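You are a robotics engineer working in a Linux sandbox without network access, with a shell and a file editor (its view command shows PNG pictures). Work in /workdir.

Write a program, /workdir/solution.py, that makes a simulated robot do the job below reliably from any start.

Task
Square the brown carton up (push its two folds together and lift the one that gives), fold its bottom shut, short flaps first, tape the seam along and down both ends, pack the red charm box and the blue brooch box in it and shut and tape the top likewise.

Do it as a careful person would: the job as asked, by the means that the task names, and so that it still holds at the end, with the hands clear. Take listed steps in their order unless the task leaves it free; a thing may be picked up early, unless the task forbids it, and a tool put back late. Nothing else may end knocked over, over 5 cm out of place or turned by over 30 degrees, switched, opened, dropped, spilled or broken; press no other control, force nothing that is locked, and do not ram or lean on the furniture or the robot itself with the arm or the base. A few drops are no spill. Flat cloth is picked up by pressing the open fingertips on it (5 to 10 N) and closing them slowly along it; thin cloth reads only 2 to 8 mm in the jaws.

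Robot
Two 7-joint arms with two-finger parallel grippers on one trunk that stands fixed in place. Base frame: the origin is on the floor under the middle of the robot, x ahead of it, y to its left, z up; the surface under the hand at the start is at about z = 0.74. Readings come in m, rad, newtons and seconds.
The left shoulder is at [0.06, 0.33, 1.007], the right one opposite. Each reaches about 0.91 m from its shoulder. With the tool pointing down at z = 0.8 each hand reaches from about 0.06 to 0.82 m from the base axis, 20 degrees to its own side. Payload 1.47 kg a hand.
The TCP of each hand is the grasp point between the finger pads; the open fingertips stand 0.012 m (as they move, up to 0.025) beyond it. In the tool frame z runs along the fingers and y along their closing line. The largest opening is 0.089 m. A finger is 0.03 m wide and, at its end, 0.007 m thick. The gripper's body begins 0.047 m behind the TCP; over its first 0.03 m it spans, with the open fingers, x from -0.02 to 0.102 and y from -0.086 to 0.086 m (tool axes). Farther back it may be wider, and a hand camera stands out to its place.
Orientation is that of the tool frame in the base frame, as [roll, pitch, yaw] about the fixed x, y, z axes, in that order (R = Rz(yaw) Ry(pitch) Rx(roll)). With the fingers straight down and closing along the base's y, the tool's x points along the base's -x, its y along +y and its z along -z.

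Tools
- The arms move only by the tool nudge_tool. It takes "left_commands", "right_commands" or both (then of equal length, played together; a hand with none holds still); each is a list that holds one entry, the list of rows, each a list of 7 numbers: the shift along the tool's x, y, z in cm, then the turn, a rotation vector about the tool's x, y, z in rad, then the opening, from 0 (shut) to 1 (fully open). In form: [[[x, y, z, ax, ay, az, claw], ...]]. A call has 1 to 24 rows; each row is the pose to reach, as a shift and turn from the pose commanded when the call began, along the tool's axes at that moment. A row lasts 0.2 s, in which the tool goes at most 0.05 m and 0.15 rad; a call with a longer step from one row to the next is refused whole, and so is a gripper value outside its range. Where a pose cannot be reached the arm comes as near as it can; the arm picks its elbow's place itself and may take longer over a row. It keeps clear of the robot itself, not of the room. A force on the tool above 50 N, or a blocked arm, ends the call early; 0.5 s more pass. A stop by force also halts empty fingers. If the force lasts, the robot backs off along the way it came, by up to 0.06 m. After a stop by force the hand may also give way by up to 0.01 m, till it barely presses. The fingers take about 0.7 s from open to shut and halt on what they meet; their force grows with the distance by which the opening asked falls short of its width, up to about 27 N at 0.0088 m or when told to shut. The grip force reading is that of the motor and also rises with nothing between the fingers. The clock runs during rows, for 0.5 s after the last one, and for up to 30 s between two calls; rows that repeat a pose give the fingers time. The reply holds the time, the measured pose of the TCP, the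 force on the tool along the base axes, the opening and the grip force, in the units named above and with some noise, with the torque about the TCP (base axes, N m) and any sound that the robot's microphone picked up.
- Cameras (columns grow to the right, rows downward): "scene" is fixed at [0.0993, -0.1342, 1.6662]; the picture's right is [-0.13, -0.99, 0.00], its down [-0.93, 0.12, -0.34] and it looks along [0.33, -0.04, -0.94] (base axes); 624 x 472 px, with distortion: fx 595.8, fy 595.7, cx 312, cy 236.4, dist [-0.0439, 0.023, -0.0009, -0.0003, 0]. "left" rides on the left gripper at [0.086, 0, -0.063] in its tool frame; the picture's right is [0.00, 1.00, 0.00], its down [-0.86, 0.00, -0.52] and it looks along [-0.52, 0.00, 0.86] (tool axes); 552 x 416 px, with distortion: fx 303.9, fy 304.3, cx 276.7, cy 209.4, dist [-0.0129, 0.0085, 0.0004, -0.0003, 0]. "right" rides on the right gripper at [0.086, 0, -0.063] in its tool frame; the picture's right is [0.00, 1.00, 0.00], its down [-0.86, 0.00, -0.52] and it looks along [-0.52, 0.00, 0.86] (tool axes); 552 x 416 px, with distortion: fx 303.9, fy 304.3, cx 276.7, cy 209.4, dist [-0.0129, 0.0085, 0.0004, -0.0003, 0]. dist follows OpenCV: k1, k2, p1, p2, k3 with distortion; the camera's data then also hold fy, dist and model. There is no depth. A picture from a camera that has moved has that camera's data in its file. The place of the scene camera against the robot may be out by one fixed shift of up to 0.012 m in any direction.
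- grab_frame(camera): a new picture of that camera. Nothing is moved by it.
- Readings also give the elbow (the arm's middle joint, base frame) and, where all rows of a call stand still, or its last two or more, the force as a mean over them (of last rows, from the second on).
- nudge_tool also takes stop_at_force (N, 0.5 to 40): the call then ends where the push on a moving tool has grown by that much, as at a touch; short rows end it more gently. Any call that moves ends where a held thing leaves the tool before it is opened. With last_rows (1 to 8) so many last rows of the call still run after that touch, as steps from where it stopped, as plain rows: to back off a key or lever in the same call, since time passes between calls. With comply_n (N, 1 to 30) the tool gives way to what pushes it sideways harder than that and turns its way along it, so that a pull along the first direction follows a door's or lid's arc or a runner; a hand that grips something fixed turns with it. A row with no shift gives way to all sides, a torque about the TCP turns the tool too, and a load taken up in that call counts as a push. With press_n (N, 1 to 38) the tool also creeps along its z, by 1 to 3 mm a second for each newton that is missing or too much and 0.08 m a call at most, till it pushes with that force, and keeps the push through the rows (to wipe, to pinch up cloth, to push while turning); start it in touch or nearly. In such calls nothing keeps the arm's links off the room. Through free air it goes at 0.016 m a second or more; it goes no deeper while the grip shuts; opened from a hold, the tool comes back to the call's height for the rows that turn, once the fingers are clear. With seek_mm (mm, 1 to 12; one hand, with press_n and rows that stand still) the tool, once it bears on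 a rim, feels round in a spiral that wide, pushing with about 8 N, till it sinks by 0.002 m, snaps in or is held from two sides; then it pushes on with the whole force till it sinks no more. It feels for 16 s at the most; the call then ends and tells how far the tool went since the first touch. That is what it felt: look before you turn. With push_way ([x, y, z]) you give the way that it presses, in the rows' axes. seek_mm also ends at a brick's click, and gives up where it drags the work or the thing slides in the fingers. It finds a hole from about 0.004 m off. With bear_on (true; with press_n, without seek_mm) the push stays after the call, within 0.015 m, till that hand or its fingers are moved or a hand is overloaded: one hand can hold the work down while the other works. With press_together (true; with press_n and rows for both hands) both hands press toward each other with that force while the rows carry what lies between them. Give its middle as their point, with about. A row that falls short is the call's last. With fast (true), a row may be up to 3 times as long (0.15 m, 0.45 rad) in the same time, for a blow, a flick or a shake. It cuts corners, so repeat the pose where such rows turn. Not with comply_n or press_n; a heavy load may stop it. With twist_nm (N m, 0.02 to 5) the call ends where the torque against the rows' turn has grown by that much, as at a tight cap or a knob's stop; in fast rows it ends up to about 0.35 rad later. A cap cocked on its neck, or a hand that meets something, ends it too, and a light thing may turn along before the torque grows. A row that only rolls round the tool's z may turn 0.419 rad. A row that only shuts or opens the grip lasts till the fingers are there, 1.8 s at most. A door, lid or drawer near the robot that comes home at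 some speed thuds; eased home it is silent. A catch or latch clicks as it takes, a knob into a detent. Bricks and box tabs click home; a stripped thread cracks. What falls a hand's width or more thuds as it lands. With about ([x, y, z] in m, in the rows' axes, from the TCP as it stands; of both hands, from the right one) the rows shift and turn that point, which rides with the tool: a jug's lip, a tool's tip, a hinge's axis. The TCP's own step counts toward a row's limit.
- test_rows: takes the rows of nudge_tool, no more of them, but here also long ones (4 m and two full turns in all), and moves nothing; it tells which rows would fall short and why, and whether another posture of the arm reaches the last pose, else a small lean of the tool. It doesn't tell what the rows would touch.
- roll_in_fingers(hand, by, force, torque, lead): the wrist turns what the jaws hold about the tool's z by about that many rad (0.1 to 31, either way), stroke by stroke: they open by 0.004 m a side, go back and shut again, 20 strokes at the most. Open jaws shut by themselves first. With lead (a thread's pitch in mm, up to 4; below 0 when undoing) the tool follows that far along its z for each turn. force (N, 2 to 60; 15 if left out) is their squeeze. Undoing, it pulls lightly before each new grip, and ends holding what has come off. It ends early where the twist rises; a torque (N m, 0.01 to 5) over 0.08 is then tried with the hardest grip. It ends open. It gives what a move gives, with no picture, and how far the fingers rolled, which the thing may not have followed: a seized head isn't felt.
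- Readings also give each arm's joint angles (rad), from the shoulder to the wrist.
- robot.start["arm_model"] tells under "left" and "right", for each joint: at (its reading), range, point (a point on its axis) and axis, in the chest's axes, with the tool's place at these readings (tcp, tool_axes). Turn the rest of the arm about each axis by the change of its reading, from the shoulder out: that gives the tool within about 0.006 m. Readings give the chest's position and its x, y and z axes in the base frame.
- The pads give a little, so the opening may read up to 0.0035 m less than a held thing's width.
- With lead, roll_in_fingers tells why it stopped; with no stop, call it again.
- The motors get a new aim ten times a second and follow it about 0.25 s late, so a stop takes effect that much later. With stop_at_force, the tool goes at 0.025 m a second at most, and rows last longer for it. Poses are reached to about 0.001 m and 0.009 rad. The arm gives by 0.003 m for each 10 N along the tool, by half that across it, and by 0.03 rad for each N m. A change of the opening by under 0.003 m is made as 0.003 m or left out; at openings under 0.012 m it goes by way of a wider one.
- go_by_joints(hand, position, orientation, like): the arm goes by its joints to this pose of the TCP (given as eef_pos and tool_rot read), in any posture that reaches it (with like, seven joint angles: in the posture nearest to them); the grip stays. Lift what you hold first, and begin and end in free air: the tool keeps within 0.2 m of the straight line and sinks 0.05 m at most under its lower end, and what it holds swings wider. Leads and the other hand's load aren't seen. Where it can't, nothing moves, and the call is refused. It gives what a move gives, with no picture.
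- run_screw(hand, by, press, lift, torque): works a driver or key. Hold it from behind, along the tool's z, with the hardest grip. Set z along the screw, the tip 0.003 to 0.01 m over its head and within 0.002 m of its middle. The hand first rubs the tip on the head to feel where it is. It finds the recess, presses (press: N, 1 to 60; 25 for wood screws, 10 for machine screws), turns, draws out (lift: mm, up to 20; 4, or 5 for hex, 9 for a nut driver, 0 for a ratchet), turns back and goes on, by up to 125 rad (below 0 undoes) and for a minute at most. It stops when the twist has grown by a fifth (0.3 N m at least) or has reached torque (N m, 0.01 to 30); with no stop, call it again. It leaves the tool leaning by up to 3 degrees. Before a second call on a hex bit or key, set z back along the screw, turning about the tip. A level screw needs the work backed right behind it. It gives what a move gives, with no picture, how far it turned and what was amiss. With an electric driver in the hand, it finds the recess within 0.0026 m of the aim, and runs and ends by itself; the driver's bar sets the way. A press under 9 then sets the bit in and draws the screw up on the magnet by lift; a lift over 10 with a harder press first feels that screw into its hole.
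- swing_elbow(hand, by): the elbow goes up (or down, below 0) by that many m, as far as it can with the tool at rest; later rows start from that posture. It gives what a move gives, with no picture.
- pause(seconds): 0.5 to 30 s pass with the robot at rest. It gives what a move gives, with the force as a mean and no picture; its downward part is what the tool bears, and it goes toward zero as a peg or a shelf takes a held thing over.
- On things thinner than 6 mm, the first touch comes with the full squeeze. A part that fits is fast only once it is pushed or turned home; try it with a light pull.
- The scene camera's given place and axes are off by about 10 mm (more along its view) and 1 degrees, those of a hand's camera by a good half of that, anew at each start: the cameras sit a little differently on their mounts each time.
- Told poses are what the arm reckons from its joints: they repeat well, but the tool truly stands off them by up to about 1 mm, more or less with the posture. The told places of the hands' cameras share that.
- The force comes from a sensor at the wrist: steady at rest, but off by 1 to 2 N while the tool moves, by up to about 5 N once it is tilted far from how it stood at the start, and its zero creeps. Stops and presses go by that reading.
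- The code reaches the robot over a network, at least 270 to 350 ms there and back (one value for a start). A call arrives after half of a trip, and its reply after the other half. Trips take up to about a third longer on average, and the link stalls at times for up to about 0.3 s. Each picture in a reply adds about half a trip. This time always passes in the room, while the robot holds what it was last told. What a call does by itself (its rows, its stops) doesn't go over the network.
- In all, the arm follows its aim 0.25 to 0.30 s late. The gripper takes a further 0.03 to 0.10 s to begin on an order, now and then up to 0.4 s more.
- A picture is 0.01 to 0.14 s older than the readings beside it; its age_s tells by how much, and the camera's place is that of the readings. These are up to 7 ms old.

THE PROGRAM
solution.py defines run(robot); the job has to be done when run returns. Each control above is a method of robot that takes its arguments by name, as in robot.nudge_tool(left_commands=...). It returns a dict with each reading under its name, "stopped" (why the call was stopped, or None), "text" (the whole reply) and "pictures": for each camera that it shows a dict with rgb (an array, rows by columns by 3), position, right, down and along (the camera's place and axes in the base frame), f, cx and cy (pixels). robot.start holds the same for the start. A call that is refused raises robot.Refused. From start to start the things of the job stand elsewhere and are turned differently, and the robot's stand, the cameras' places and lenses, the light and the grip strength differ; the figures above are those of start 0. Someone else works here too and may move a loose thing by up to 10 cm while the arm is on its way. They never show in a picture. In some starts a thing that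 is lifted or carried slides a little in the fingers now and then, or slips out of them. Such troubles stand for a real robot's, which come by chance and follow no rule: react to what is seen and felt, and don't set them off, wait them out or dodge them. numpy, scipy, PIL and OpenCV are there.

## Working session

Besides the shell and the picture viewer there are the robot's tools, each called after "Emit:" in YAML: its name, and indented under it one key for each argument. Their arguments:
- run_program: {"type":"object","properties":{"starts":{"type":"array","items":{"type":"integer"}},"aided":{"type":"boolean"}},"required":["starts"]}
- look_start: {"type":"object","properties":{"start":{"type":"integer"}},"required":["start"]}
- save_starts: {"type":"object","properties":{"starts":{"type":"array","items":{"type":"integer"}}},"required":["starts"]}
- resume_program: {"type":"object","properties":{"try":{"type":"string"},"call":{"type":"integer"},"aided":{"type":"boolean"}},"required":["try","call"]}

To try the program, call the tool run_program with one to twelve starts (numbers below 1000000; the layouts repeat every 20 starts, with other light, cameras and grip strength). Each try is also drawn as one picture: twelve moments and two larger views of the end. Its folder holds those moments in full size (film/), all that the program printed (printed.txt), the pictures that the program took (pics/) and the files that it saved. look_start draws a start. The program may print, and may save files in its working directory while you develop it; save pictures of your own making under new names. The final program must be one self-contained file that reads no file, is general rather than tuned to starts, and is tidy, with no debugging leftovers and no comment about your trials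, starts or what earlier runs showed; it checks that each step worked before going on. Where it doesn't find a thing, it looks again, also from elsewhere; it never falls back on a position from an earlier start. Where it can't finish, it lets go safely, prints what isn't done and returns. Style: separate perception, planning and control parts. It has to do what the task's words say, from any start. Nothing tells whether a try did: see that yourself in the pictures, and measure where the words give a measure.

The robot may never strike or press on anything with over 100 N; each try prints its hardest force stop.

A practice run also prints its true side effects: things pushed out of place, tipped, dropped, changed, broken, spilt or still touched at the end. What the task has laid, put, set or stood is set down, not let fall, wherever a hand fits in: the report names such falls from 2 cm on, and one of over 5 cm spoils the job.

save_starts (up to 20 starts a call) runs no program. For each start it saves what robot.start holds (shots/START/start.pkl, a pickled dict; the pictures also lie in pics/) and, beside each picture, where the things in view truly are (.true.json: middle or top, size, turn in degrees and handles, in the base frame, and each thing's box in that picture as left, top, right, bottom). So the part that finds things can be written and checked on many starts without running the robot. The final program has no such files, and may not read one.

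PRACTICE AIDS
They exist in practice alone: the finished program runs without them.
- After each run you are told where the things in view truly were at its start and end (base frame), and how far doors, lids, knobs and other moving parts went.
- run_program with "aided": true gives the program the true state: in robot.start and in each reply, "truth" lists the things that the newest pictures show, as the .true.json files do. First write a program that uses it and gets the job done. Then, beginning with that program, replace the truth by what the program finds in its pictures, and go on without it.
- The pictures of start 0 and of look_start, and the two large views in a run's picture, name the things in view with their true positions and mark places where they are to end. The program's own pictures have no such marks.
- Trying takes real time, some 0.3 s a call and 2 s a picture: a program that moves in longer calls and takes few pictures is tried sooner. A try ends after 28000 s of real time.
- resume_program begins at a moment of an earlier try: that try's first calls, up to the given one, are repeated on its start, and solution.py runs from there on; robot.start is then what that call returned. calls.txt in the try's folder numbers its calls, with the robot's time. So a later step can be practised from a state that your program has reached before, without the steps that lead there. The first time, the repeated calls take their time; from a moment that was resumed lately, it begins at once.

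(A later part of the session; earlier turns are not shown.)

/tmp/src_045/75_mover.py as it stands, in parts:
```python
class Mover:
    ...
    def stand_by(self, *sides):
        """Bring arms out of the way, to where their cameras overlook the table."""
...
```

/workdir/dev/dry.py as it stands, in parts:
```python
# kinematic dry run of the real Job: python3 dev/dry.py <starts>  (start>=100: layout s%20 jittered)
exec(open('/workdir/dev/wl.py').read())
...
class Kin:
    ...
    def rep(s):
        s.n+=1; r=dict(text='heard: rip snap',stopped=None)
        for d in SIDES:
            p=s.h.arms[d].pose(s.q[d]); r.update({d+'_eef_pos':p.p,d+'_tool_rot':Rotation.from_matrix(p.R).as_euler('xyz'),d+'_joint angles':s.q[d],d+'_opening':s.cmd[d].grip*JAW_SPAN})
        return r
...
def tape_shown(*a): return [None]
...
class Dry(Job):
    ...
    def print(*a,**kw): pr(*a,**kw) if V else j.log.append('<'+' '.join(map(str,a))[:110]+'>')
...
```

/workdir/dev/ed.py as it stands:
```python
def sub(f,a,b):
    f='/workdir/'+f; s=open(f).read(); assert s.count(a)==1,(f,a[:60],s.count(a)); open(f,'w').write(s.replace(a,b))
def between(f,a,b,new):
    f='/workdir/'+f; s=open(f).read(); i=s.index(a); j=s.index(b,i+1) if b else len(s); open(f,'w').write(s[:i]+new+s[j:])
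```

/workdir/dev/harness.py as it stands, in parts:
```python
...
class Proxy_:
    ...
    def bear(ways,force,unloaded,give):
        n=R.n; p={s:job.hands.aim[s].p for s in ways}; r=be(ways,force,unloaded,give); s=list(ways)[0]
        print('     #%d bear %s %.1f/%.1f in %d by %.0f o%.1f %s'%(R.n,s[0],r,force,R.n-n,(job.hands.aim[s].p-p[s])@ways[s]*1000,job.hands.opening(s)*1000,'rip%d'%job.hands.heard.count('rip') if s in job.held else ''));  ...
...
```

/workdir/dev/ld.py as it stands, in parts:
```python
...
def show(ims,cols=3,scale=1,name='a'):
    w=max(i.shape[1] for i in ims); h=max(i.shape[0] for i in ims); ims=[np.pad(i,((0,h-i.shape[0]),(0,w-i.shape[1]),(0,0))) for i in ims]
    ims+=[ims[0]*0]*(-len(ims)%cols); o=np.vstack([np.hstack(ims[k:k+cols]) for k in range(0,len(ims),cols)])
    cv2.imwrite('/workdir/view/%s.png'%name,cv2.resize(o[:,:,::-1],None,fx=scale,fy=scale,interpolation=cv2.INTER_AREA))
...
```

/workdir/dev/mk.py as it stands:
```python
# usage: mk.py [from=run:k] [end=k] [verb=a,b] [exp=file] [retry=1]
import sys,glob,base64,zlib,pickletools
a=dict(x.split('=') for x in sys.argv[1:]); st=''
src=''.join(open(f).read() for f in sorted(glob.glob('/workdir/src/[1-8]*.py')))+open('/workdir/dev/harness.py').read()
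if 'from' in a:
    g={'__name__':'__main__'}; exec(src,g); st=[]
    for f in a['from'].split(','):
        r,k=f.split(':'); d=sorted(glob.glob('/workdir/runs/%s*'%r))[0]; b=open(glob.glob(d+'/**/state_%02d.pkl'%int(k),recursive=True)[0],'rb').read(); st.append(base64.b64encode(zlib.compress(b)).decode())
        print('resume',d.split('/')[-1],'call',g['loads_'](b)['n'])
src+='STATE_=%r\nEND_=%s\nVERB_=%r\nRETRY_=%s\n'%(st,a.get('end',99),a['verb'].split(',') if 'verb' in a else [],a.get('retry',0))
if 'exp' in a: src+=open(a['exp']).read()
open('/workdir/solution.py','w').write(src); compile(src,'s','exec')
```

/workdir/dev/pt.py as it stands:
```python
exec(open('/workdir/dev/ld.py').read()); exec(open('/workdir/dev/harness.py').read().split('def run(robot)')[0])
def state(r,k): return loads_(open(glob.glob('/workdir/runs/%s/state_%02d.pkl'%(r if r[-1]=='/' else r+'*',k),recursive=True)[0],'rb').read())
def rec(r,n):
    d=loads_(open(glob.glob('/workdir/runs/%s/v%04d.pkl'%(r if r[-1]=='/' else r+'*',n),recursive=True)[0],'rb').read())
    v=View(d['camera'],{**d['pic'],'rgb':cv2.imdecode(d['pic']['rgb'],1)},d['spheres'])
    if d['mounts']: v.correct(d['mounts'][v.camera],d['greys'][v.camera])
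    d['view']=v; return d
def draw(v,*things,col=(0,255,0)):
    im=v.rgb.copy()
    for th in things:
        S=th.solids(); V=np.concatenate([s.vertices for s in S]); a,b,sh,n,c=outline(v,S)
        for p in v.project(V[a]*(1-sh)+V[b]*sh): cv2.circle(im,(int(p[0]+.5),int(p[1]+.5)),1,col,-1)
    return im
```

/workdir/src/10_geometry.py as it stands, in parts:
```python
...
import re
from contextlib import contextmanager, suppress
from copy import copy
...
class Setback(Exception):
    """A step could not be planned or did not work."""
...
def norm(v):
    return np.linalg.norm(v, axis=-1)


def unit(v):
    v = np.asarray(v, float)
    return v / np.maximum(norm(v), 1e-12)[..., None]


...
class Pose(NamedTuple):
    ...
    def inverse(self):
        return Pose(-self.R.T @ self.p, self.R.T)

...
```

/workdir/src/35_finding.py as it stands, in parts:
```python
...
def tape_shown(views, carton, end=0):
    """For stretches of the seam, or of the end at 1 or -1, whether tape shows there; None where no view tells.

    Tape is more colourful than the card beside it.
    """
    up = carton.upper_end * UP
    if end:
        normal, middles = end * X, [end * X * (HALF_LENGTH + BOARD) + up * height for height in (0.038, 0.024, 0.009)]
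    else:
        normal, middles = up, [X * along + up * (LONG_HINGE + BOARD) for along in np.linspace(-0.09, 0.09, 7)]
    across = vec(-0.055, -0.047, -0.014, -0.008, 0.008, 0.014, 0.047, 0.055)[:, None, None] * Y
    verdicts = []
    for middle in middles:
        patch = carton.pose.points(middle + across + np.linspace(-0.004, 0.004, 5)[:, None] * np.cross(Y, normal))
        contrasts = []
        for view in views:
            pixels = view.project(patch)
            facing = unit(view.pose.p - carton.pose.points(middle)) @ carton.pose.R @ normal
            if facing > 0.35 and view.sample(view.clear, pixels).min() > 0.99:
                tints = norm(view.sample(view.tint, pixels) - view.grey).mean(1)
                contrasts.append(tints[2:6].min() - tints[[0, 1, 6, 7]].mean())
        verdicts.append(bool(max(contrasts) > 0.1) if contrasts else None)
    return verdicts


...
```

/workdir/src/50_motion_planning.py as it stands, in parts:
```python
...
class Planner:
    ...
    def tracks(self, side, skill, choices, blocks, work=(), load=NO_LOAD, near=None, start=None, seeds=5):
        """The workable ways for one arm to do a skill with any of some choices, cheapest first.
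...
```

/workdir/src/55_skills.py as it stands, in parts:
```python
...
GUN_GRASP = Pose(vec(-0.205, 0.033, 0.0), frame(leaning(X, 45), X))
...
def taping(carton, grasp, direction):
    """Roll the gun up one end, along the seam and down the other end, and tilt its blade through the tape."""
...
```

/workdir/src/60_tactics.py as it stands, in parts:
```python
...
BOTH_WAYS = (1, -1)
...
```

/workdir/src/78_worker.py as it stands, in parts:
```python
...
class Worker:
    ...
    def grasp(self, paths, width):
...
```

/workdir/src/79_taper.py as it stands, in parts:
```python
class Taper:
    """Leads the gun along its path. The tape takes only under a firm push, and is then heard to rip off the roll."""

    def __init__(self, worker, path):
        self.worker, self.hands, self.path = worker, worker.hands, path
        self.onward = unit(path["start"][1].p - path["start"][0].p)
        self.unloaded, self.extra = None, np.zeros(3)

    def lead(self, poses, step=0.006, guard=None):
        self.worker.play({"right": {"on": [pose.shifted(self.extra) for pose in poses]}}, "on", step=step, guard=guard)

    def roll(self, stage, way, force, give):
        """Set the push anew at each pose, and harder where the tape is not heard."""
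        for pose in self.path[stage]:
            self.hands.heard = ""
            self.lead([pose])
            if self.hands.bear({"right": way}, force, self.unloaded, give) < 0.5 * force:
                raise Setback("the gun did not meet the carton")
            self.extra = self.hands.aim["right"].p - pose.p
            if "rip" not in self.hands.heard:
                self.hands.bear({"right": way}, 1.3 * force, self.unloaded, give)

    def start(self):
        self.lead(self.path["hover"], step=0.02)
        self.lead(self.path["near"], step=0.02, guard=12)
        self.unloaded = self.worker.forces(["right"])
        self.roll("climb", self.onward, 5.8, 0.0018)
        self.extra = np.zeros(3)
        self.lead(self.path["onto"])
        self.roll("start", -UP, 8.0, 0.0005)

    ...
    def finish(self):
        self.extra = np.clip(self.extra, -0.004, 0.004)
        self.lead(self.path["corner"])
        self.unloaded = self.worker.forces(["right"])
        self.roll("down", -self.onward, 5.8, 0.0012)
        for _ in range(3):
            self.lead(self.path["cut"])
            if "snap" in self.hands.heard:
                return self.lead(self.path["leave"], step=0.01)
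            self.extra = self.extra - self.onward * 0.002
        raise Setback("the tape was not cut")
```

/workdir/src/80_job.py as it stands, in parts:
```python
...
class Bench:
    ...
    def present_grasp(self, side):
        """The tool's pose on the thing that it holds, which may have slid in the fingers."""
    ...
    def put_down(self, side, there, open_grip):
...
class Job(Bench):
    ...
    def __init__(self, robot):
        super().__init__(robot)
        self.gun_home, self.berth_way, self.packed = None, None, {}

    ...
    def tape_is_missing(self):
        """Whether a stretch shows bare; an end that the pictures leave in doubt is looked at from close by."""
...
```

```bash
cd /workdir && cat runs/050*/log.txt | cut -c1-150; cat /tmp/d1.txt /tmp/d2.txt | cut -c1-330
```

```text
[6] tape the bottom #268 t=493 real 0 cpu 1
   #280 held tape gun s0.55 d [ -0.   0. -19.] [-0.   4.9  0. ] err -1,-1,0/-9.7
     #285 bear l 11.3/12.0 in 2 by 3 o47.2 
     #289 bear r 5.1/5.8 in 0 by 0 o22.0 rip1
     #291 bear r 5.7/5.8 in 1 by 2 o22.0 rip1
     #292 bear r 5.3/5.8 in 0 by 0 o22.0 rip1
     #295 bear r 7.6/8.0 in 1 by 1 o22.0 rip1
     #296 bear r 7.0/8.0 in 0 by 0 o22.0 rip2
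     #304 bear r 7.3/8.0 in 0 by 0 o22.0 rip2
     #305 bear r 7.1/8.0 in 0 by 0 o22.0 rip3
     #306 bear r 8.3/8.0 in 0 by 0 o22.0 rip2
     #316 bear l 11.2/12.0 in 3 by 8 o0.0 
     #319 bear r 6.1/5.8 in 0 by 0 o22.4 rip1
     #320 bear r 6.2/5.8 in 0 by 0 o22.4 rip1
     #321 bear r 6.2/5.8 in 0 by 0 o22.4 rip1
   #322 nudge_tool  heard: snap
   #333 see 571,-68,159 sk88 90,90,89,89 s0.93 err -1,-1,1/-0.4 | sk87 B90,90,90,90 @603,3
   #333 tape 1 yyy
   #333 tape -1 ???
   #333 tape 0 yyyyyyy
   #333 tape 1 yyy
   #333 tape -1 ???
[7] put the tape gun back #333 t=613 real 222 cpu 1
   #336 REFUSED go_by_joints it found no way there; nothing moved right [-0.077 -0.204  0.075  2.18  -0.426  0.347  0.904] [-0.368  0.216 -0.033  2.59
   #341 held tape gun s0.56 d [  1.   0. -33.] [-0.   8.4  0. ] err -1,-1,3/0.6
   #344 nudge_tool stopped in row 12 (right hand): the force on the tool changed by as mu
   #353 see 571,-67,158 sk87 90,90,90,90 s0.85 err -1,-0,1/-0.6 | sk87 B90,90,90,90 @603,3
end #353 t=647 real 260
0 n426 94s drag squa tipp 1.5 shor carr long gun_ 1.2 TAPE 2.0 yyy tipp tipp 1.0 carr box_ pack box_ pack shor carr long gun_ 1.2 TAPE 0.7 yyy
2 n438 89s drag squa tipp 1.5 shor carr long gun_ 1.6 TAPE 0.8 yyy tipp 1.2 tipp carr box_ pack box_ pack shor carr long gun_ 1.6 TAPE 0.8 yyy
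4 n447 41s drag 1.3 squa tipp 1.2 shor carr long gun_ TAPE 1.0 .........yy tipp 1.0 tipp carr box_ pack box_ pack shor carr long gun_ TAPE 1.1 y.........y
6 n415 38s squa tipp shor carr long gun_ 1.4 TAPE 1.3 y...yy tipp tipp carr box_ pack box_ pack shor carr long gun_ 1.4 TAPE 1.8 yyy
1 n455 54s drag squa tipp shor carr long 1.1 gun_ TAPE 1.5 .........yy tipp tipp carr box_ pack box_ pack shor carr long gun_ TAPE 1.4 y.........y
3 n450 51s drag squa tipp shor carr long gun_ TAPE 1.8 .........yy tipp tipp carr box_ pack box_ pack shor carr long gun_ TAPE 1.0 y.........y
5 n444 49s drag squa tipp shor carr long gun_ TAPE 1.2 ....yyy tipp tipp carr box_ pack box_ pack shor carr long gun_ TAPE 1.0 ...yyy
7 n441 47s drag squa tipp 1.1 shor carr long gun_ TAPE 1.7 .........yy tipp 1.2 tipp carr box_ pack box_ pack shor carr long gun_ TAPE 1.0 yyy
9 n439 59s drag squa 1.0 tipp 1.6 shor carr long gun_ TAPE 0.9 yyy tipp 1.7 tipp 1.3 carr box_ pack box_ pack shor carr long gun_ TAPE 1.1 ...yyy
```

```bash
cd /workdir && export OMP_NUM_THREADS=1 OPENBLAS_NUM_THREADS=1 && python3 - <<'E'
exec(open('dev/ed.py').read())
between('src/79_taper.py','    def roll(','    def start','''    def roll(self, stage, way, force, give):
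        """Set the push anew at each pose, and harder where the tape is not heard; returns how often it was."""
        self.hands.heard = ""
        for index, pose in enumerate(self.path[stage]):
            self.lead([pose])
            if self.hands.bear({"right": way}, force, self.unloaded, give) < 0.5 * force:
                raise Setback("the gun did not meet the carton")
            self.extra = self.hands.aim["right"].p - pose.p
            if self.hands.heard.count("rip") <= index:
                self.hands.bear({"right": way}, 1.3 * force, self.unloaded, give)
        return self.hands.heard.count("rip")

''')
sub('src/79_taper.py','''        self.roll("climb", self.onward, 5.8, 0.0018)''','''        self.rips[-1] = self.roll("climb", self.onward, 5.8, 0.0018)''')
sub('src/79_taper.py','''        self.roll("down", -self.onward, 5.8, 0.0012)''','''        self.rips[1] = self.roll("down", -self.onward, 5.8, 0.0012)''')
sub('src/79_taper.py','''self.unloaded, self.extra = None, np.zeros(3)''','''self.unloaded, self.extra, self.rips = None, np.zeros(3), {}''')
sub('src/35_finding.py','np.linspace(-0.09, 0.09, 7)]','np.linspace(-0.094, 0.094, 10)]')
E
sed -n '/    def take_gun/,/    def take_box/p' src/80_job.py; cat /tmp/d1.txt /tmp/d2.txt | cut -c1-250 | awk '$1>=8'
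```

```text
    def take_gun(self):
        if not self.held:
            self.pick_up("tape gun", self.tactics.take_gun, GUN_GRASP, HANDLE_HIGH[1] - HANDLE_LOW[1], gun_load(GUN_GRASP))
        self.gun_home = self.gun_home or self.held["right"].thing
        self.mover.allowed["right"] = gun_is_safe

    def tape(self):
        self.take_gun()
        plans = self.tactics.tape(self.carton)
        if not plans:
            raise Setback("the seam is out of the gun's reach")
        rolling, shut, steady = plans
        self.mover.begin(rolling, self.carton)
        self.mover.begin(shut, self.carton)
        views = self.look("scene", "left")
        sighting = refine(views, self.carton)
        if sighting.support < 0.4 or sighting.thing.distance(self.carton) > 0.015:
            raise Setback("the carton has moved")
        self.expect(refine(views + self.views, self.carton).thing)
        taper = Taper(self.worker, taping(self.carton, self.present_grasp("right"), *rolling.tracks["right"].choice))
        self.expect(self.carton.folded(90, 90), self.carton.folded(90, LONG_REST))
        with self.worker.holding(shut.paths(self.carton)):
            taper.start()
        self.mover.stand_by("left")
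        taper.cross()
        self.mover.begin(steady, self.carton)
        with self.worker.holding(steady.paths(self.carton)):
            taper.finish()
        self.review()
        if self.carton.long_flaps.min() < SHUT or self.tape_is_missing():
            raise Setback("the tape does not cover the seam and both ends")
        self.expect(self.carton.sealed())

    def tape_is_missing(self):
        """Whether a stretch shows bare; an end that the pictures leave in doubt is looked at from close by."""
        carton = self.carton
        for end in BOTH_WAYS:
            wall = level_frame(carton, carton.lid_height - 0.03, end).carry(Pose(X * HALF_LENGTH, np.eye(3)))
            eyes = [wall.points(vec(x, y, z)) for x, z in ((0.17, 0.22), (0.11, 0.2), (0.12, 0.27)) for y in (0, 0.1, -0.1)]
            if not all(tape_shown(self.views, carton, end)):
                if any(self.mover.point_camera("left", eye, wall.p) for eye in eyes):
                    self.views += self.look("left")
        self.mover.stand_by()
        return any(False in tape_shown(self.views, carton, end) for end in (0, *BOTH_WAYS))

    def put_gun_back(self):
        if not self.held:
            self.review("tape gun")
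        if self.held or self.world.things["tape gun"].distance(self.gun_home) > 0.03:
            self.take_gun()
            self.put_down("right", self.gun_home, 0.55)
        self.gun_home = None

    def take_box(self, box):
8 n438 53s drag squa tipp 1.1 shor carr long gun_ 2.0 TAPE 2.2 .yyy tipp tipp carr box_ pack box_ pack shor carr long gun_ 2.0 TAPE 1.5 yyy
9 n439 59s drag squa 1.0 tipp 1.6 shor carr long gun_ TAPE 0.9 yyy tipp 1.7 tipp 1.3 carr box_ pack box_ pack shor carr long gun_ TAPE 1.1 ...yyy
11 n457 46s drag squa tipp shor carr long gun_ TAPE 1.4 .........yy tipp tipp carr box_ pack box_ pack shor carr long gun_ TAPE 1.0 y.........y
```

```bash
cd /workdir && export OMP_NUM_THREADS=1 OPENBLAS_NUM_THREADS=1 && python3 - <<'E'
exec(open('dev/ed.py').read())
between('src/79_taper.py','class Taper','    def lead','''class Taper:
    """Leads the gun along its path. The tape takes only under a firm push, and is then heard to rip off the roll.

    rips counts that sound for each end of the carton; the gun goes toward the end that direction names.
    """

    def __init__(self, worker, path, direction, rips):
        self.worker, self.hands, self.path, self.direction, self.rips = worker, worker.hands, path, direction, rips
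        self.onward = unit(path["start"][1].p - path["start"][0].p)
        self.unloaded, self.extra = None, np.zeros(3)

''')
sub('src/79_taper.py','self.rips[-1] =','self.rips[-self.direction] +=')
sub('src/79_taper.py','self.rips[1] =','self.rips[self.direction] +=')
sub('src/10_geometry.py','from contextlib','from collections import Counter\nfrom contextlib')
sub('src/80_job.py','self.gun_home, self.berth_way, self.packed = None, None, {}','self.gun_home, self.berth_way, self.packed, self.rips = None, None, {}, Counter()')
sub('src/80_job.py','''        taper = Taper(self.worker, taping(self.carton, self.present_grasp("right"), *rolling.tracks["right"].choice))
''','''        grasp, (direction,) = self.present_grasp("right"), rolling.tracks["right"].choice
        if norm(grasp.inverse().p - GUN_GRASP.inverse().p) > 0.04:
            self.mover.stand_by("left")
            self.put_down("right", self.gun_home, 0.55)
            raise Setback("the gun had slid in the fingers")
        taper = Taper(self.worker, taping(self.carton, grasp, direction), direction, self.rips)
''')
between('src/80_job.py','    def tape_is_missing','        carton = self.carton','''    def tape_is_missing(self):
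        """An end that the pictures leave in doubt is looked at from close by; out of reach, the sound has to tell."""
''')
sub('src/80_job.py','''        return any(False in tape_shown(self.views, carton, end) for end in (0, *BOTH_WAYS))
''','''        shown = {end: tape_shown(self.views, carton, end) for end in (0, *BOTH_WAYS)}
        return (any(False in stretches for stretches in shown.values())
                or any(None in shown[end] and self.rips[end] < len(shown[end]) for end in BOTH_WAYS))
''')
sub('dev/dry.py',"text='heard: rip snap'","text='heard: rip, snap'")
E
cat /tmp/d1.txt /tmp/d2.txt | cut -c1-250 | awk '$1>=10'; python3 dev/mk.py retry=1
```

```text
11 n457 46s drag squa tipp shor carr long gun_ TAPE 1.4 .........yy tipp tipp carr box_ pack box_ pack shor carr long gun_ TAPE 1.0 y.........y
```

Emit:
run_program:
  starts: [2,5,7,8,9,10,13,16]
  aided: true

```text
start 2: the program ran to its end; ended at 757 s after 419 calls; force stops 0; side effects: none; picture: runs/051_start2/film.png
truly, at the start (base frame, m): brown carton middle [0.363, -0.117, 0.742], turned -71.0 degrees; red charm box middle [0.615, 0.036, 0.755], turned 85.0 degrees; brown carton inside top [0.321, -0.131, 0.818], turned -71.0 degrees; blue brooch box middle [0.484, 0.072, 0.757], turned -131.0 degrees; brown carton back wall middle [0.412, -0.259, 0.751], turned to 178.0 degrees (shut 90.0, open 0.0); brown carton back top flap middle [0.496, -0.23, 0.751], turned to 0.0 degrees (shut 90.0, open 0.0); brown carton back bottom flap middle [0.327, -0.287, 0.751], turned to 0.0 degrees (shut 90.0, open 0.0); brown carton left top flap middle [0.434, -0.061, 0.748], turned to 0.0 degrees (shut 90.0, open 0.0); brown carton front top flap middle [0.447,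 -0.088, 0.742], turned to 0.0 degrees (shut 90.0, open 0.0); red tape gun middle [0.389, -0.503, 0.769], turned -1.0 degrees; carton leaflet middle [0.713, -0.245, 0.873], turned -94.0 degrees; brown carton left wall middle [0.354, -0.088, 0.748], turned to 2.0 degrees (shut 90.0, open 0.0); brown carton front bottom flap middle [0.279, -0.145, 0.742], turned to 0.0 degrees (shut 90.0, open 0.0); brown carton left bottom flap middle [0.273, -0.116, 0.748], turned to 0.0 degrees (shut 90.0, open 0.0)
truly, at the end (base frame, m): brown carton middle [0.41, -0.101, 0.866], turned -155.0 degrees; red charm box middle [0.615, 0.036, 0.755], turned 85.0 degrees; blue brooch box middle [0.484, 0.072, 0.757], turned -131.0 degrees; brown carton front bottom flap middle [0.422, -0.128, 0.94], turned to 52.4 degrees (shut 90.0, open 0.0); brown carton left bottom flap middle [0.501, -0.141, 0.914], turned to 88.8 degrees (shut 90.0, open 0.0); brown carton right bottom flap middle [0.378, -0.203, 0.914], turned to 88.6 degrees (shut 90.0, open 0.0); brown carton back bottom flap middle [0.458, -0.218, 0.944], turned to 45.5 degrees (shut 90.0, open 0.0); brown carton left wall middle [0.536, -0.126, 0.866], turned to 87.4 degrees (shut 90.0, open 0.0); red tape gun middle [0.514, -0.567, 0.786], turned 12.0 degrees; brown carton right wall middle [0.343, -0.218, 0.866], turned to 87.4 degrees (shut 90.0, open 0.0); brown carton back wall middle [0.47, -0.242, 0.866], turned to 92.6 degrees (shut 90.0, open 0.0)
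truly, parts that move: brown carton back wall turns from 90 (shut) to 0 (open) degrees: 178 at the start, 86.7 to 178 on the way, 92.6 at the end; brown carton back top flap turns from 90 (shut) to 0 (open) degrees: 0 at the start, 0 to 1.6 on the way, 0.3 at the end; brown carton back bottom flap turns from 90 (shut) to 0 (open) degrees: 0 at the start, -2.3 to 90.3 on the way, 45.5 at the end; brown carton left top flap turns from 90 (shut) to 0 (open) degrees: 0 at the start, 0 to 0 on the way, -0 at the end; brown carton front top flap turns from 90 (shut) to 0 (open) degrees: 0 at the start, -0.5 to 0.8 on the way, 0.8 at the end; brown carton left wall turns from 90 (shut) to 0 (open) degrees: 2 at the start, 2 to 93.3 on the way, 87.4 at the end; brown carton front bottom flap turns from 90 (shut) to 0 (open) degrees: 0 at the start, 0 to 90.7 on the way, 52.4 at the end; brown carton left bottom flap turns from 90 (shut) to 0 (open) degrees: 0 at the start, 0 to 138 on the way, 88.8 at the end
Could not tape the bottom yet: the right arm did not get through: stopped (right hand): the held thing left the tool; the commande
Could not tape the bottom yet: the tape gun was not found
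Could not tape the bottom yet: the tape gun was not found
Could not tape the bottom yet: the tape gun was not found
Could not tape the bottom yet: the tape gun was not found
end #419 t=755 real 820

start 5: the program ran to its end; ended at 1212 s after 635 calls; force stops 0; side effects: none; picture: runs/051_start5/film.png
truly, at the start (base frame, m): brown carton middle [0.524, 0.029, 0.742], turned -59.0 degrees; red charm box middle [0.627, 0.24, 0.755], turned 77.0 degrees; brown carton inside top [0.486, 0.006, 0.818], turned -59.0 degrees; blue brooch box middle [0.431, 0.202, 0.757], turned -111.0 degrees; brown carton back bottom flap middle [0.524, -0.145, 0.751], turned to 0.0 degrees (shut 90.0, open 0.0); brown carton front bottom flap middle [0.448, -0.016, 0.742], turned to 0.0 degrees (shut 90.0, open 0.0); brown carton left bottom flap middle [0.436, 0.012, 0.748], turned to 0.0 degrees (shut 90.0, open 0.0); brown carton back wall middle [0.601, -0.1, 0.751], turned to 178.0 degrees (shut 90.0, open 0.0); brown carton left top flap middle [0.582, 0.098, 0.748], turned to 0.0 degrees (shut 90.0, open 0.0); brown carton left wall middle [0.509, 0.055, 0.748], turned to 2.0 degrees (shut 90.0, open 0.0); brown carton front top flap middle [0.601, 0.074, 0.742], turned to 0.0 degrees (shut 90.0, open 0.0); brown carton back top flap middle [0.677, -0.055, 0.751], turned to 0.0 degrees (shut 90.0, open 0.0); red tape gun middle [0.563, -0.372, 0.769], turned 6.0 degrees
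truly, at the end (base frame, m): brown carton middle [0.576, -0.165, 0.792], turned 153.0 degrees
truly, parts that move: brown carton back bottom flap turns from 90 (shut) to 0 (open) degrees: 0 at the start, -2.3 to 90.5 on the way, 90.1 at the end; brown carton front bottom flap turns from 90 (shut) to 0 (open) degrees: 0 at the start, -0.1 to 90.3 on the way, 90 at the end; brown carton left bottom flap turns from 90 (shut) to 0 (open) degrees: 0 at the start, 0 to 129.2 on the way, 89.7 at the end; brown carton back wall turns from 90 (shut) to 0 (open) degrees: 178 at the start, 52.5 to 178 on the way, 92.6 at the end; brown carton left top flap turns from 90 (shut) to 0 (open) degrees: 0 at the start, 0 to 128.2 on the way, 90 at the end; brown carton left wall turns from 90 (shut) to 0 (open) degrees: 2 at the start, 2 to 127.5 on the way, 87.4 at the end; brown carton front top flap turns from 90 (shut) to 0 (open) degrees: 0 at the start, -1.8 to 90.3 on the way, 90.3 at the end; brown carton back top flap turns from 90 (shut) to 0 (open) degrees: 0 at the start, -2.3 to 90.3 on the way, 90.3 at the end
end #635 t=1210 real 1553

start 7: the program ran to its end; ended at 1206 s after 654 calls; force stops 0; side effects: carton front bottom is still touched; tape gun is still touched; picture: runs/051_start7/film.png
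truly, at the start (base frame, m): brown carton middle [0.53, -0.108, 0.742], turned -94.0 degrees; red charm box middle [0.533, 0.141, 0.755], turned 62.0 degrees; brown carton inside top [0.486, -0.104, 0.818], turned -94.0 degrees; blue brooch box middle [0.403, 0.087, 0.757], turned 12.0 degrees; brown carton left bottom flap middle [0.447, -0.071, 0.748], turned to 0.0 degrees (shut 90.0, open 0.0); brown carton front bottom flap middle [0.441, -0.101, 0.742], turned to 0.0 degrees (shut 90.0, open 0.0); brown carton back bottom flap middle [0.431, -0.251, 0.751], turned to 0.0 degrees (shut 90.0, open 0.0); brown carton left wall middle [0.532, -0.077, 0.748], turned to 2.0 degrees (shut 90.0, open 0.0); brown carton back wall middle [0.519, -0.257, 0.751], turned to 178.0 degrees (shut 90.0, open 0.0); brown carton left top flap middle [0.617, -0.084, 0.748], turned to 0.0 degrees (shut 90.0, open 0.0); brown carton front top flap middle [0.619, -0.114, 0.742], turned to 0.0 degrees (shut 90.0, open 0.0); brown carton back top flap middle [0.608, -0.263, 0.751], turned to 0.0 degrees (shut 90.0, open 0.0)
truly, at the end (base frame, m): brown carton middle [0.548, -0.022, 0.866], turned 163.0 degrees; red charm box middle [0.533, 0.141, 0.755], turned 62.0 degrees; brown carton inside top [0.526, -0.096, 0.911], turned 163.0 degrees; blue brooch box middle [0.384, 0.173, 0.757], turned 93.0 degrees; brown carton left bottom flap middle [0.589, -0.113, 0.913], turned to 90.0 degrees (shut 90.0, open 0.0); brown carton front bottom flap middle [0.537, -0.059, 0.917], turned to 90.3 degrees (shut 90.0, open 0.0); brown carton back bottom flap middle [0.508, -0.131, 0.917], turned to 90.3 degrees (shut 90.0, open 0.0); red tape gun middle [0.339, -0.035, 1.14], turned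 -13.0 degrees; brown carton left wall middle [0.625, -0.126, 0.866], turned to 87.4 degrees (shut 90.0, open 0.0); brown carton right bottom flap middle [0.456, -0.076, 0.913], turned to 90.0 degrees (shut 90.0, open 0.0); brown carton back wall middle [0.497, -0.167, 0.866], turned to 92.6 degrees (shut 90.0, open 0.0); brown carton right wall middle [0.42, -0.063, 0.866], turned to 87.4 degrees (shut 90.0, open 0.0); brown carton back top flap middle [0.497, -0.167, 0.778], turned to 0.7 degrees (shut 90.0, open 0.0); carton leaflet middle [0.778, -0.106, 0.873], turned -80.0 degrees; brown carton right top flap middle [0.42, -0.063, 0.782], turned to 0.0 degrees (shut 90.0, open 0.0)
truly, parts that move: brown carton left bottom flap turns from 90 (shut) to 0 (open) degrees: 0 at the start, 0 to 135 on the way, 90 at the end; brown carton front bottom flap turns from 90 (shut) to 0 (open) degrees: 0 at the start, -0.1 to 90.7 on the way, 90.3 at the end; brown carton back bottom flap turns from 90 (shut) to 0 (open) degrees: 0 at the start, -2.4 to 90.6 on the way, 90.3 at the end; brown carton left wall turns from 90 (shut) to 0 (open) degrees: 2 at the start, 2 to 92.3 on the way, 87.4 at the end; brown carton back wall turns from 90 (shut) to 0 (open) degrees: 178 at the start, 87.7 to 178 on the way, 92.6 at the end; brown carton left top flap turns from 90 (shut) to 0 (open) degrees: 0 at the start, 0 to 0 on the way, -0 at the end; brown carton front top flap turns from 90 (shut) to 0 (open) degrees: 0 at the start, -0.9 to 1 on the way, 1 at the end; brown carton back top flap turns from 90 (shut) to 0 (open) degrees: 0 at the start, 0 to 1.9 on the way, 0.7 at the end
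Could not square the carton up yet: the hands have no room at the carton
Could not tape the bottom yet: the tape does not cover the seam and both ends
Could not tape the bottom yet: the tape does not cover the seam and both ends
Could not tape the bottom yet: the tape does not cover the seam and both ends
Could not tape the bottom yet: an arm fell short of its aim
Could not tape the bottom yet: an arm fell short of its aim
end #654 t=1206 real 1704

start 8: the program ran to its end; ended at 1218 s after 654 calls; force stops 0; side effects: none; picture: runs/051_start8/film.png
truly, at the start (base frame, m): brown carton middle [0.466, -0.007, 0.742], turned -120.0 degrees; red charm box middle [0.63, 0.189, 0.755], turned -105.0 degrees; brown carton inside top [0.428, 0.016, 0.818], turned -120.0 degrees; blue brooch box middle [0.429, 0.218, 0.757], turned -57.0 degrees; brown carton back wall middle [0.39, -0.136, 0.751], turned to 178.0 degrees (shut 90.0, open 0.0); brown carton left wall middle [0.482, 0.019, 0.748], turned to 2.0 degrees (shut 90.0, open 0.0); brown carton back top flap middle [0.467, -0.181, 0.751], turned to 0.0 degrees (shut 90.0, open 0.0); brown carton front top flap middle [0.543, -0.052, 0.742], turned to 0.0 degrees (shut 90.0, open 0.0); brown carton left top flap middle [0.555, -0.024, 0.748], turned to 0.0 degrees (shut 90.0, open 0.0); brown carton back bottom flap middle [0.314, -0.091, 0.751], turned to 0.0 degrees (shut 90.0, open 0.0); brown carton front bottom flap middle [0.39, 0.038, 0.742], turned to 0.0 degrees (shut 90.0, open 0.0); brown carton left bottom flap middle [0.408, 0.062, 0.748], turned to 0.0 degrees (shut 90.0, open 0.0); carton leaflet middle [0.754, -0.138, 0.873], turned -90.0 degrees; red tape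 gun middle [0.451, -0.38, 0.769], turned 4.0 degrees
truly, at the end (base frame, m): brown carton middle [0.463, -0.09, 0.792], turned -127.0 degrees; brown carton left top flap middle [0.442, 0.008, 0.839], turned to 90.0 degrees (shut 90.0, open 0.0); brown carton back top flap middle [0.366, -0.025, 0.843], turned to 90.2 degrees (shut 90.0, open 0.0); red tape gun middle [0.447, -0.381, 0.769], turned 6.0 degrees; brown carton left wall middle [0.463, 0.039, 0.792], turned to 87.4 degrees (shut 90.0, open 0.0)
truly, parts that move: brown carton back wall turns from 90 (shut) to 0 (open) degrees: 178 at the start, 57.4 to 178 on the way, 92.6 at the end; brown carton left wall turns from 90 (shut) to 0 (open) degrees: 2 at the start, 2 to 122.6 on the way, 87.4 at the end; brown carton back top flap turns from 90 (shut) to 0 (open) degrees: 0 at the start, -2.2 to 90.3 on the way, 90.2 at the end; brown carton front top flap turns from 90 (shut) to 0 (open) degrees: 0 at the start, -0.5 to 90.7 on the way, 90.3 at the end; brown carton left top flap turns from 90 (shut) to 0 (open) degrees: 0 at the start, 0 to 127.5 on the way, 90 at the end; brown carton back bottom flap turns from 90 (shut) to 0 (open) degrees: 0 at the start, -0.4 to 90.3 on the way, 90.1 at the end; brown carton front bottom flap turns from 90 (shut) to 0 (open) degrees: 0 at the start, -2.4 to 90.7 on the way, 90 at the end; brown carton left bottom flap turns from 90 (shut) to 0 (open) degrees: 0 at the start, 0 to 128.5 on the way, 89.7 at the end
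end #654 t=1217 real 1630

start 9: the program ran to its end; ended at 1208 s after 626 calls; force stops 0; side effects: none; picture: runs/051_start9/film.png
truly, at the start (base frame, m): brown carton middle [0.436, -0.104, 0.742], turned -100.0 degrees; red charm box middle [0.484, 0.108, 0.755], turned -163.0 degrees; brown carton inside top [0.392, -0.096, 0.818], turned -100.0 degrees; blue brooch box middle [0.372, 0.112, 0.757], turned 60.0 degrees; brown carton back wall middle [0.409, -0.252, 0.751], turned to 178.0 degrees (shut 90.0, open 0.0); brown carton left wall middle [0.441, -0.075, 0.748], turned to 2.0 degrees (shut 90.0, open 0.0); brown carton left bottom flap middle [0.357, -0.06, 0.748], turned to 0.0 degrees (shut 90.0, open 0.0); brown carton back bottom flap middle [0.321, -0.236, 0.751], turned to 0.0 degrees (shut 90.0, open 0.0); brown carton back top flap middle [0.496, -0.268, 0.751], turned to 0.0 degrees (shut 90.0, open 0.0); brown carton left top flap middle [0.525, -0.09, 0.748], turned to 0.0 degrees (shut 90.0, open 0.0); brown carton front bottom flap middle [0.348, -0.089, 0.742], turned to 0.0 degrees (shut 90.0, open 0.0); brown carton front top flap middle [0.523, -0.12, 0.742], turned to 0.0 degrees (shut 90.0, open 0.0); red tape gun middle [0.502, -0.469, 0.769], turned 12.0 degrees; carton leaflet middle [0.764, -0.152, 0.873], turned -83.0 degrees
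truly, at the end (base frame, m): brown carton middle [0.447, -0.183, 0.792], turned 22.0 degrees; brown carton left top flap middle [0.415, -0.278, 0.839], turned to 89.9 degrees (shut 90.0, open 0.0); brown carton back top flap middle [0.497, -0.288, 0.843], turned to 90.2 degrees (shut 90.0, open 0.0); red tape gun middle [0.495, -0.469, 0.769], turned 12.0 degrees; brown carton left wall middle [0.38, -0.294, 0.792], turned to 87.4 degrees (shut 90.0, open 0.0)
truly, parts that move: brown carton back wall turns from 90 (shut) to 0 (open) degrees: 178 at the start, 45 to 178 on the way, 92.6 at the end; brown carton left wall turns from 90 (shut) to 0 (open) degrees: 2 at the start, 2 to 135 on the way, 87.4 at the end; brown carton left bottom flap turns from 90 (shut) to 0 (open) degrees: 0 at the start, 0 to 134.5 on the way, 89.8 at the end; brown carton back bottom flap turns from 90 (shut) to 0 (open) degrees: 0 at the start, -2.2 to 90.3 on the way, 90 at the end; brown carton back top flap turns from 90 (shut) to 0 (open) degrees: 0 at the start, -2.1 to 90.3 on the way, 90.2 at the end; brown carton left top flap turns from 90 (shut) to 0 (open) degrees: 0 at the start, 0 to 128 on the way, 89.9 at the end; brown carton front bottom flap turns from 90 (shut) to 0 (open) degrees: 0 at the start, -0.4 to 90.7 on the way, 90.1 at the end; brown carton front top flap turns from 90 (shut) to 0 (open) degrees: 0 at the start, -2.2 to 90.2 on the way, 90.2 at the end
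end #626 t=1206 real 1607

start 10: the program ran to its end; ended at 1201 s after 657 calls; force stops 0; side effects: none; picture: runs/051_start10/film.png
truly, at the start (base frame, m): brown carton middle [0.574, -0.146, 0.742], turned -86.0 degrees; red charm box middle [0.607, 0.099, 0.755], turned -118.0 degrees; brown carton inside top [0.53, -0.149, 0.818], turned -86.0 degrees; blue brooch box middle [0.48, 0.111, 0.757], turned -8.0 degrees; brown carton back bottom flap middle [0.498, -0.302, 0.751], turned to 0.0 degrees (shut 90.0, open 0.0); brown carton front bottom flap middle [0.486, -0.153, 0.742], turned to 0.0 degrees (shut 90.0, open 0.0); brown carton left bottom flap middle [0.487, -0.122, 0.748], turned to 0.0 degrees (shut 90.0, open 0.0); brown carton back wall middle [0.586, -0.295, 0.751], turned to 178.0 degrees (shut 90.0, open 0.0); brown carton left wall middle [0.572, -0.116, 0.748], turned to 2.0 degrees (shut 90.0, open 0.0); brown carton back top flap middle [0.675, -0.288, 0.751], turned to 0.0 degrees (shut 90.0, open 0.0); brown carton left top flap middle [0.657, -0.109, 0.748], turned to 0.0 degrees (shut 90.0, open 0.0); brown carton front top flap middle [0.663, -0.139, 0.742], turned to 0.0 degrees (shut 90.0, open 0.0); red tape gun middle [0.559, -0.473, 0.769], turned 6.0 degrees; carton leaflet middle [0.821, -0.101, 0.873], turned -91.0 degrees
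truly, at the end (base frame, m): brown carton middle [0.524, -0.078, 0.792], turned 169.0 degrees; brown carton right top flap middle [0.468, 0.012, 0.839], turned to 90.0 degrees (shut 90.0, open 0.0); brown carton back top flap middle [0.539, 0.036, 0.843], turned to 90.3 degrees (shut 90.0, open 0.0); brown carton front top flap middle [0.531, -0.041, 0.843], turned to 90.3 degrees (shut 90.0, open 0.0); brown carton right wall middle [0.43, 0.017, 0.792], turned to 87.4 degrees (shut 90.0, open 0.0); brown carton back wall middle [0.546, 0.074, 0.792], turned to 92.6 degrees (shut 90.0, open 0.0); brown carton left top flap middle [0.603, -0.016, 0.839], turned to 90.0 degrees (shut 90.0, open 0.0)
truly, parts that move: brown carton back bottom flap turns from 90 (shut) to 0 (open) degrees: 0 at the start, 0 to 90.7 on the way, 90.1 at the end; brown carton front bottom flap turns from 90 (shut) to 0 (open) degrees: 0 at the start, -2.3 to 90.3 on the way, 90.1 at the end; brown carton left bottom flap turns from 90 (shut) to 0 (open) degrees: 0 at the start, 0 to 120.9 on the way, 89.7 at the end; brown carton back wall turns from 90 (shut) to 0 (open) degrees: 178 at the start, 53.5 to 178 on the way, 92.6 at the end; brown carton left wall turns from 90 (shut) to 0 (open) degrees: 2 at the start, 2 to 126.5 on the way, 87.4 at the end; brown carton back top flap turns from 90 (shut) to 0 (open) degrees: 0 at the start, -2.2 to 90.3 on the way, 90.3 at the end; brown carton left top flap turns from 90 (shut) to 0 (open) degrees: 0 at the start, 0 to 125.7 on the way, 90 at the end; brown carton front top flap turns from 90 (shut) to 0 (open) degrees: 0 at the start, -1.9 to 90.6 on the way, 90.3 at the end
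Could not pack the blue box yet: the grip did not take hold
end #657 t=1200 real 1560

start 13: the program ran to its end; ended at 1499 s after 802 calls; force stops 0; side effects: none; picture: runs/051_start13/film.png
truly, at the start (base frame, m): brown carton middle [0.456, -0.121, 0.742], turned -80.0 degrees; red charm box middle [0.556, 0.121, 0.755], turned 121.0 degrees; brown carton inside top [0.412, -0.129, 0.818], turned -80.0 degrees; blue brooch box middle [0.359, 0.096, 0.757], turned 169.0 degrees; brown carton back bottom flap middle [0.395, -0.285, 0.751], turned to 0.0 degrees (shut 90.0, open 0.0); brown carton back wall middle [0.482, -0.269, 0.751], turned to 178.0 degrees (shut 90.0, open 0.0); brown carton back top flap middle [0.57, -0.253, 0.751], turned to 0.0 degrees (shut 90.0, open 0.0); red tape gun middle [0.468, -0.461, 0.769], turned 3.0 degrees; brown carton left top flap middle [0.534, -0.077, 0.748], turned to 0.0 degrees (shut 90.0, open 0.0); brown carton front bottom flap middle [0.368, -0.137, 0.742], turned to 0.0 degrees (shut 90.0, open 0.0); brown carton left wall middle [0.45, -0.092, 0.748], turned to 2.0 degrees (shut 90.0, open 0.0); brown carton left bottom flap middle [0.367, -0.107, 0.748], turned to 0.0 degrees (shut 90.0, open 0.0); brown carton front top flap middle [0.543, -0.106, 0.742], turned to 0.0 degrees (shut 90.0, open 0.0); carton leaflet middle [0.752, -0.096, 0.873], turned -88.0 degrees
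truly, at the end (base frame, m): brown carton middle [0.477, -0.007, 0.792], turned -17.0 degrees; red charm box middle [0.488, -0.101, 0.762], turned -66.0 degrees; blue brooch box middle [0.419, -0.048, 0.764], turned -71.0 degrees; brown carton front top flap middle [0.477, -0.007, 0.881], turned to 0.1 degrees (shut 90.0, open 0.0); brown carton left top flap middle [0.392, -0.06, 0.845], turned to 81.9 degrees (shut 90.0, open 0.0); red tape gun middle [0.466, -0.46, 0.769], turned 3.0 degrees; brown carton back top flap middle [0.438, -0.155, 0.881], turned to 0.1 degrees (shut 90.0, open 0.0); brown carton left wall middle [0.355, -0.05, 0.792], turned to 87.8 degrees (shut 90.0, open 0.0); brown carton right top flap middle [0.523, -0.102, 0.845], turned to 81.9 degrees (shut 90.0, open 0.0)
truly, parts that move: brown carton back bottom flap turns from 90 (shut) to 0 (open) degrees: 0 at the start, -0.2 to 90.3 on the way, 90 at the end; brown carton back wall turns from 90 (shut) to 0 (open) degrees: 178 at the start, 88.1 to 178 on the way, 92.2 at the end; brown carton back top flap turns from 90 (shut) to 0 (open) degrees: 0 at the start, -2.3 to 2.3 on the way, 0.1 at the end; brown carton left top flap turns from 90 (shut) to 0 (open) degrees: 0 at the start, 0 to 138.6 on the way, 81.9 at the end; brown carton front bottom flap turns from 90 (shut) to 0 (open) degrees: 0 at the start, -2.4 to 90.7 on the way, 90 at the end; brown carton left wall turns from 90 (shut) to 0 (open) degrees: 2 at the start, 2 to 91.9 on the way, 87.8 at the end; brown carton left bottom flap turns from 90 (shut) to 0 (open) degrees: 0 at the start, 0 to 131.6 on the way, 89.7 at the end; brown carton front top flap turns from 90 (shut) to 0 (open) degrees: 0 at the start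, -0.8 to 1.2 on the way, 0.1 at the end
Could not square the carton up yet: the hands have no room at the carton
Could not fold the top's short flaps yet: the short flaps did not stay down
Could not fold the top's short flaps yet: the short flaps did not stay down
Could not fold the top's short flaps yet: the short flaps did not stay down
Could not fold the top's short flaps yet: the short flaps did not stay down
Could not fold the top's short flaps yet: the short flaps did not stay down
end #802 t=1497 real 1757

start 16: the program ran to its end; ended at 1253 s after 659 calls; force stops 0; side effects: none; picture: runs/051_start16/film.png
truly, at the start (base frame, m): brown carton middle [0.481, -0.127, 0.742], turned -79.0 degrees; red charm box middle [0.568, 0.12, 0.755], turned -103.0 degrees; brown carton inside top [0.438, -0.136, 0.818], turned -79.0 degrees; blue brooch box middle [0.411, 0.075, 0.757], turned -149.0 degrees; brown carton back bottom flap middle [0.424, -0.292, 0.751], turned to 0.0 degrees (shut 90.0, open 0.0); brown carton back wall middle [0.511, -0.274, 0.751], turned to 178.0 degrees (shut 90.0, open 0.0); brown carton front bottom flap middle [0.394, -0.145, 0.742], turned to 0.0 degrees (shut 90.0, open 0.0); brown carton left bottom flap middle [0.392, -0.115, 0.748], turned to 0.0 degrees (shut 90.0, open 0.0); brown carton left wall middle [0.475, -0.098, 0.748], turned to 2.0 degrees (shut 90.0, open 0.0); brown carton back top flap middle [0.598, -0.257, 0.751], turned to 0.0 degrees (shut 90.0, open 0.0); red tape gun middle [0.533, -0.453, 0.769], turned 5.0 degrees; brown carton front top flap middle [0.568, -0.11, 0.742], turned to 0.0 degrees (shut 90.0, open 0.0); brown carton left top flap middle [0.559,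 -0.081, 0.748], turned to 0.0 degrees (shut 90.0, open 0.0)
truly, at the end (base frame, m): brown carton middle [0.435, -0.114, 0.792], turned 30.0 degrees; brown carton left top flap middle [0.415, -0.212, 0.839], turned to 90.0 degrees (shut 90.0, open 0.0)
truly, parts that move: brown carton back bottom flap turns from 90 (shut) to 0 (open) degrees: 0 at the start, -2.3 to 90.3 on the way, 90 at the end; brown carton back wall turns from 90 (shut) to 0 (open) degrees: 178 at the start, 54.5 to 178 on the way, 92.6 at the end; brown carton front bottom flap turns from 90 (shut) to 0 (open) degrees: 0 at the start, -0.2 to 90.7 on the way, 90.1 at the end; brown carton left bottom flap turns from 90 (shut) to 0 (open) degrees: 0 at the start, 0 to 129 on the way, 89.8 at the end; brown carton left wall turns from 90 (shut) to 0 (open) degrees: 2 at the start, 2 to 125.5 on the way, 87.4 at the end; brown carton back top flap turns from 90 (shut) to 0 (open) degrees: 0 at the start, -2.3 to 90.3 on the way, 90.3 at the end; brown carton front top flap turns from 90 (shut) to 0 (open) degrees: 0 at the start, -0.3 to 90.7 on the way, 90.3 at the end; brown carton left top flap turns from 90 (shut) to 0 (open) degrees: 0 at the start, 0 to 127.5 on the way, 90 at the end
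Could not square the carton up yet: the hands have no room at the carton
end #659 t=1251 real 1630
```

```bash
cd /workdir; sed -n '/^\[5\]/,$p' runs/051_start2/log.txt | cut -c1-200 | head -24; cat /tmp/d1.txt /tmp/d2.txt | cut -c1-250 | awk '$1>=10' | grep -o "^[0-9]* \|TAPE [0-9.inf]*\|<.*>" | tr '\n' ' '; cat > /tmp/a.py <<'E'
exec(open('/workdir/dev/pt.py').read())
f=[int(x[-8:-4]) for x in sorted(glob.glob('/workdir/runs/051_start2/v0*.pkl'))]
n=[int(l.split('#')[1].split()[0]) for l in open('/workdir/runs/051_start2/log.txt') if 'go_by_joints stopped' in l][0]
g=[k for k in f if k>n][:3]; print(g)
show([rec('051_start2/',k)['view'].rgb for k in g],3,0.85)
E
python3 /tmp/a.py
```

```text
[5] take the tape gun #223 t=454 real 549 cpu 49
   #230 at tape gun cost 1.65 {} err -1,2,0/0.9 
[6] tape the bottom #233 t=474 real 568 cpu 49
   #234 go_by_joints stopped (right hand): the held thing left the tool; the commanded pose heard: thud
Could not tape the bottom yet: the right arm did not get through: stopped (right hand): the held thing left the tool; the commanded pose is now the measured one
   #243 see 440,-173,-153 sk87 90,90,49,57 s0.93 err -1,-1,1/1.6 | sk87 B89,89,52,46 @410,-101
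   #243 see tape gun s0.36 err 6,-8,-17/-17.0
   #246 see 440,-173,-153 sk87 90,90,48,57 s0.94 err -1,-1,1/1.5 | sk87 B89,89,52,46 @410,-101
   #246 see tape gun s0.36 err 6,-8,-17/-17.1
   #287 see 439,-173,-154 sk87 90,90,48,53 s0.83 err 0,-1,1/0.8 | sk87 B89,89,52,46 @410,-101
   #287 see tape gun s0.28 err 5,-11,-17/-18.8
Could not tape the bottom yet: the tape gun was not found
   #290 see 440,-173,-153 sk87 90,90,48,54 s0.92 err -1,-1,1/1.5 | sk87 B89,89,52,46 @410,-101
   #290 see tape gun s0.34 err 5,-8,-17/-16.8
   #293 see 440,-173,-153 sk87 90,90,48,56 s0.93 err -1,-1,1/1.5 | sk87 B89,89,52,46 @410,-101
   #293 see tape gun s0.36 err 6,-8,-17/-16.9
   #333 see 440,-173,-155 sk87 90,90,48,54 s0.81 err 1,-1,1/0.4 | sk87 B89,89,52,46 @410,-101
   #333 see tape gun s0.28 err 8,-8,-17/-17.2
Could not tape the bottom yet: the tape gun was not found
   #336 see 440,-173,-153 sk87 90,90,48,55 s0.93 err -1,-1,1/1.5 | sk87 B89,89,52,46 @410,-101
   #336 see tape gun s0.36 err 5,-8,-17/-16.9
   #339 see 440,-173,-153 sk87 90,90,49,56 s0.93 err -1,-1,1/1.6 | sk87 B89,89,52,46 @410,-101
   #339 see tape gun s0.35 err 5,-6,-17/-14.8
   #375 see 440,-172,-154 sk87 90,90,48,53 s0.82 err 0,-0,1/0.6 | sk87 B89,89,52,46 @410,-101
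10  TAPE 1.5 TAPE 1.7 12  TAPE 1.0 TAPE 1.8 14  TAPE 1.6 TAPE 1.9 16  TAPE 1.5 TAPE 1.2 18  TAPE 1.2 TAPE 1.6 11  TAPE 1.4 TAPE 1.0 13  TAPE 1.0 TAPE 1.3 15  TAPE 1.7 TAPE 0.7 17  TAPE 1.9 TAPE 1.2 19  TAPE 1.6 TAPE 1.5 [241, 242, 243]
```

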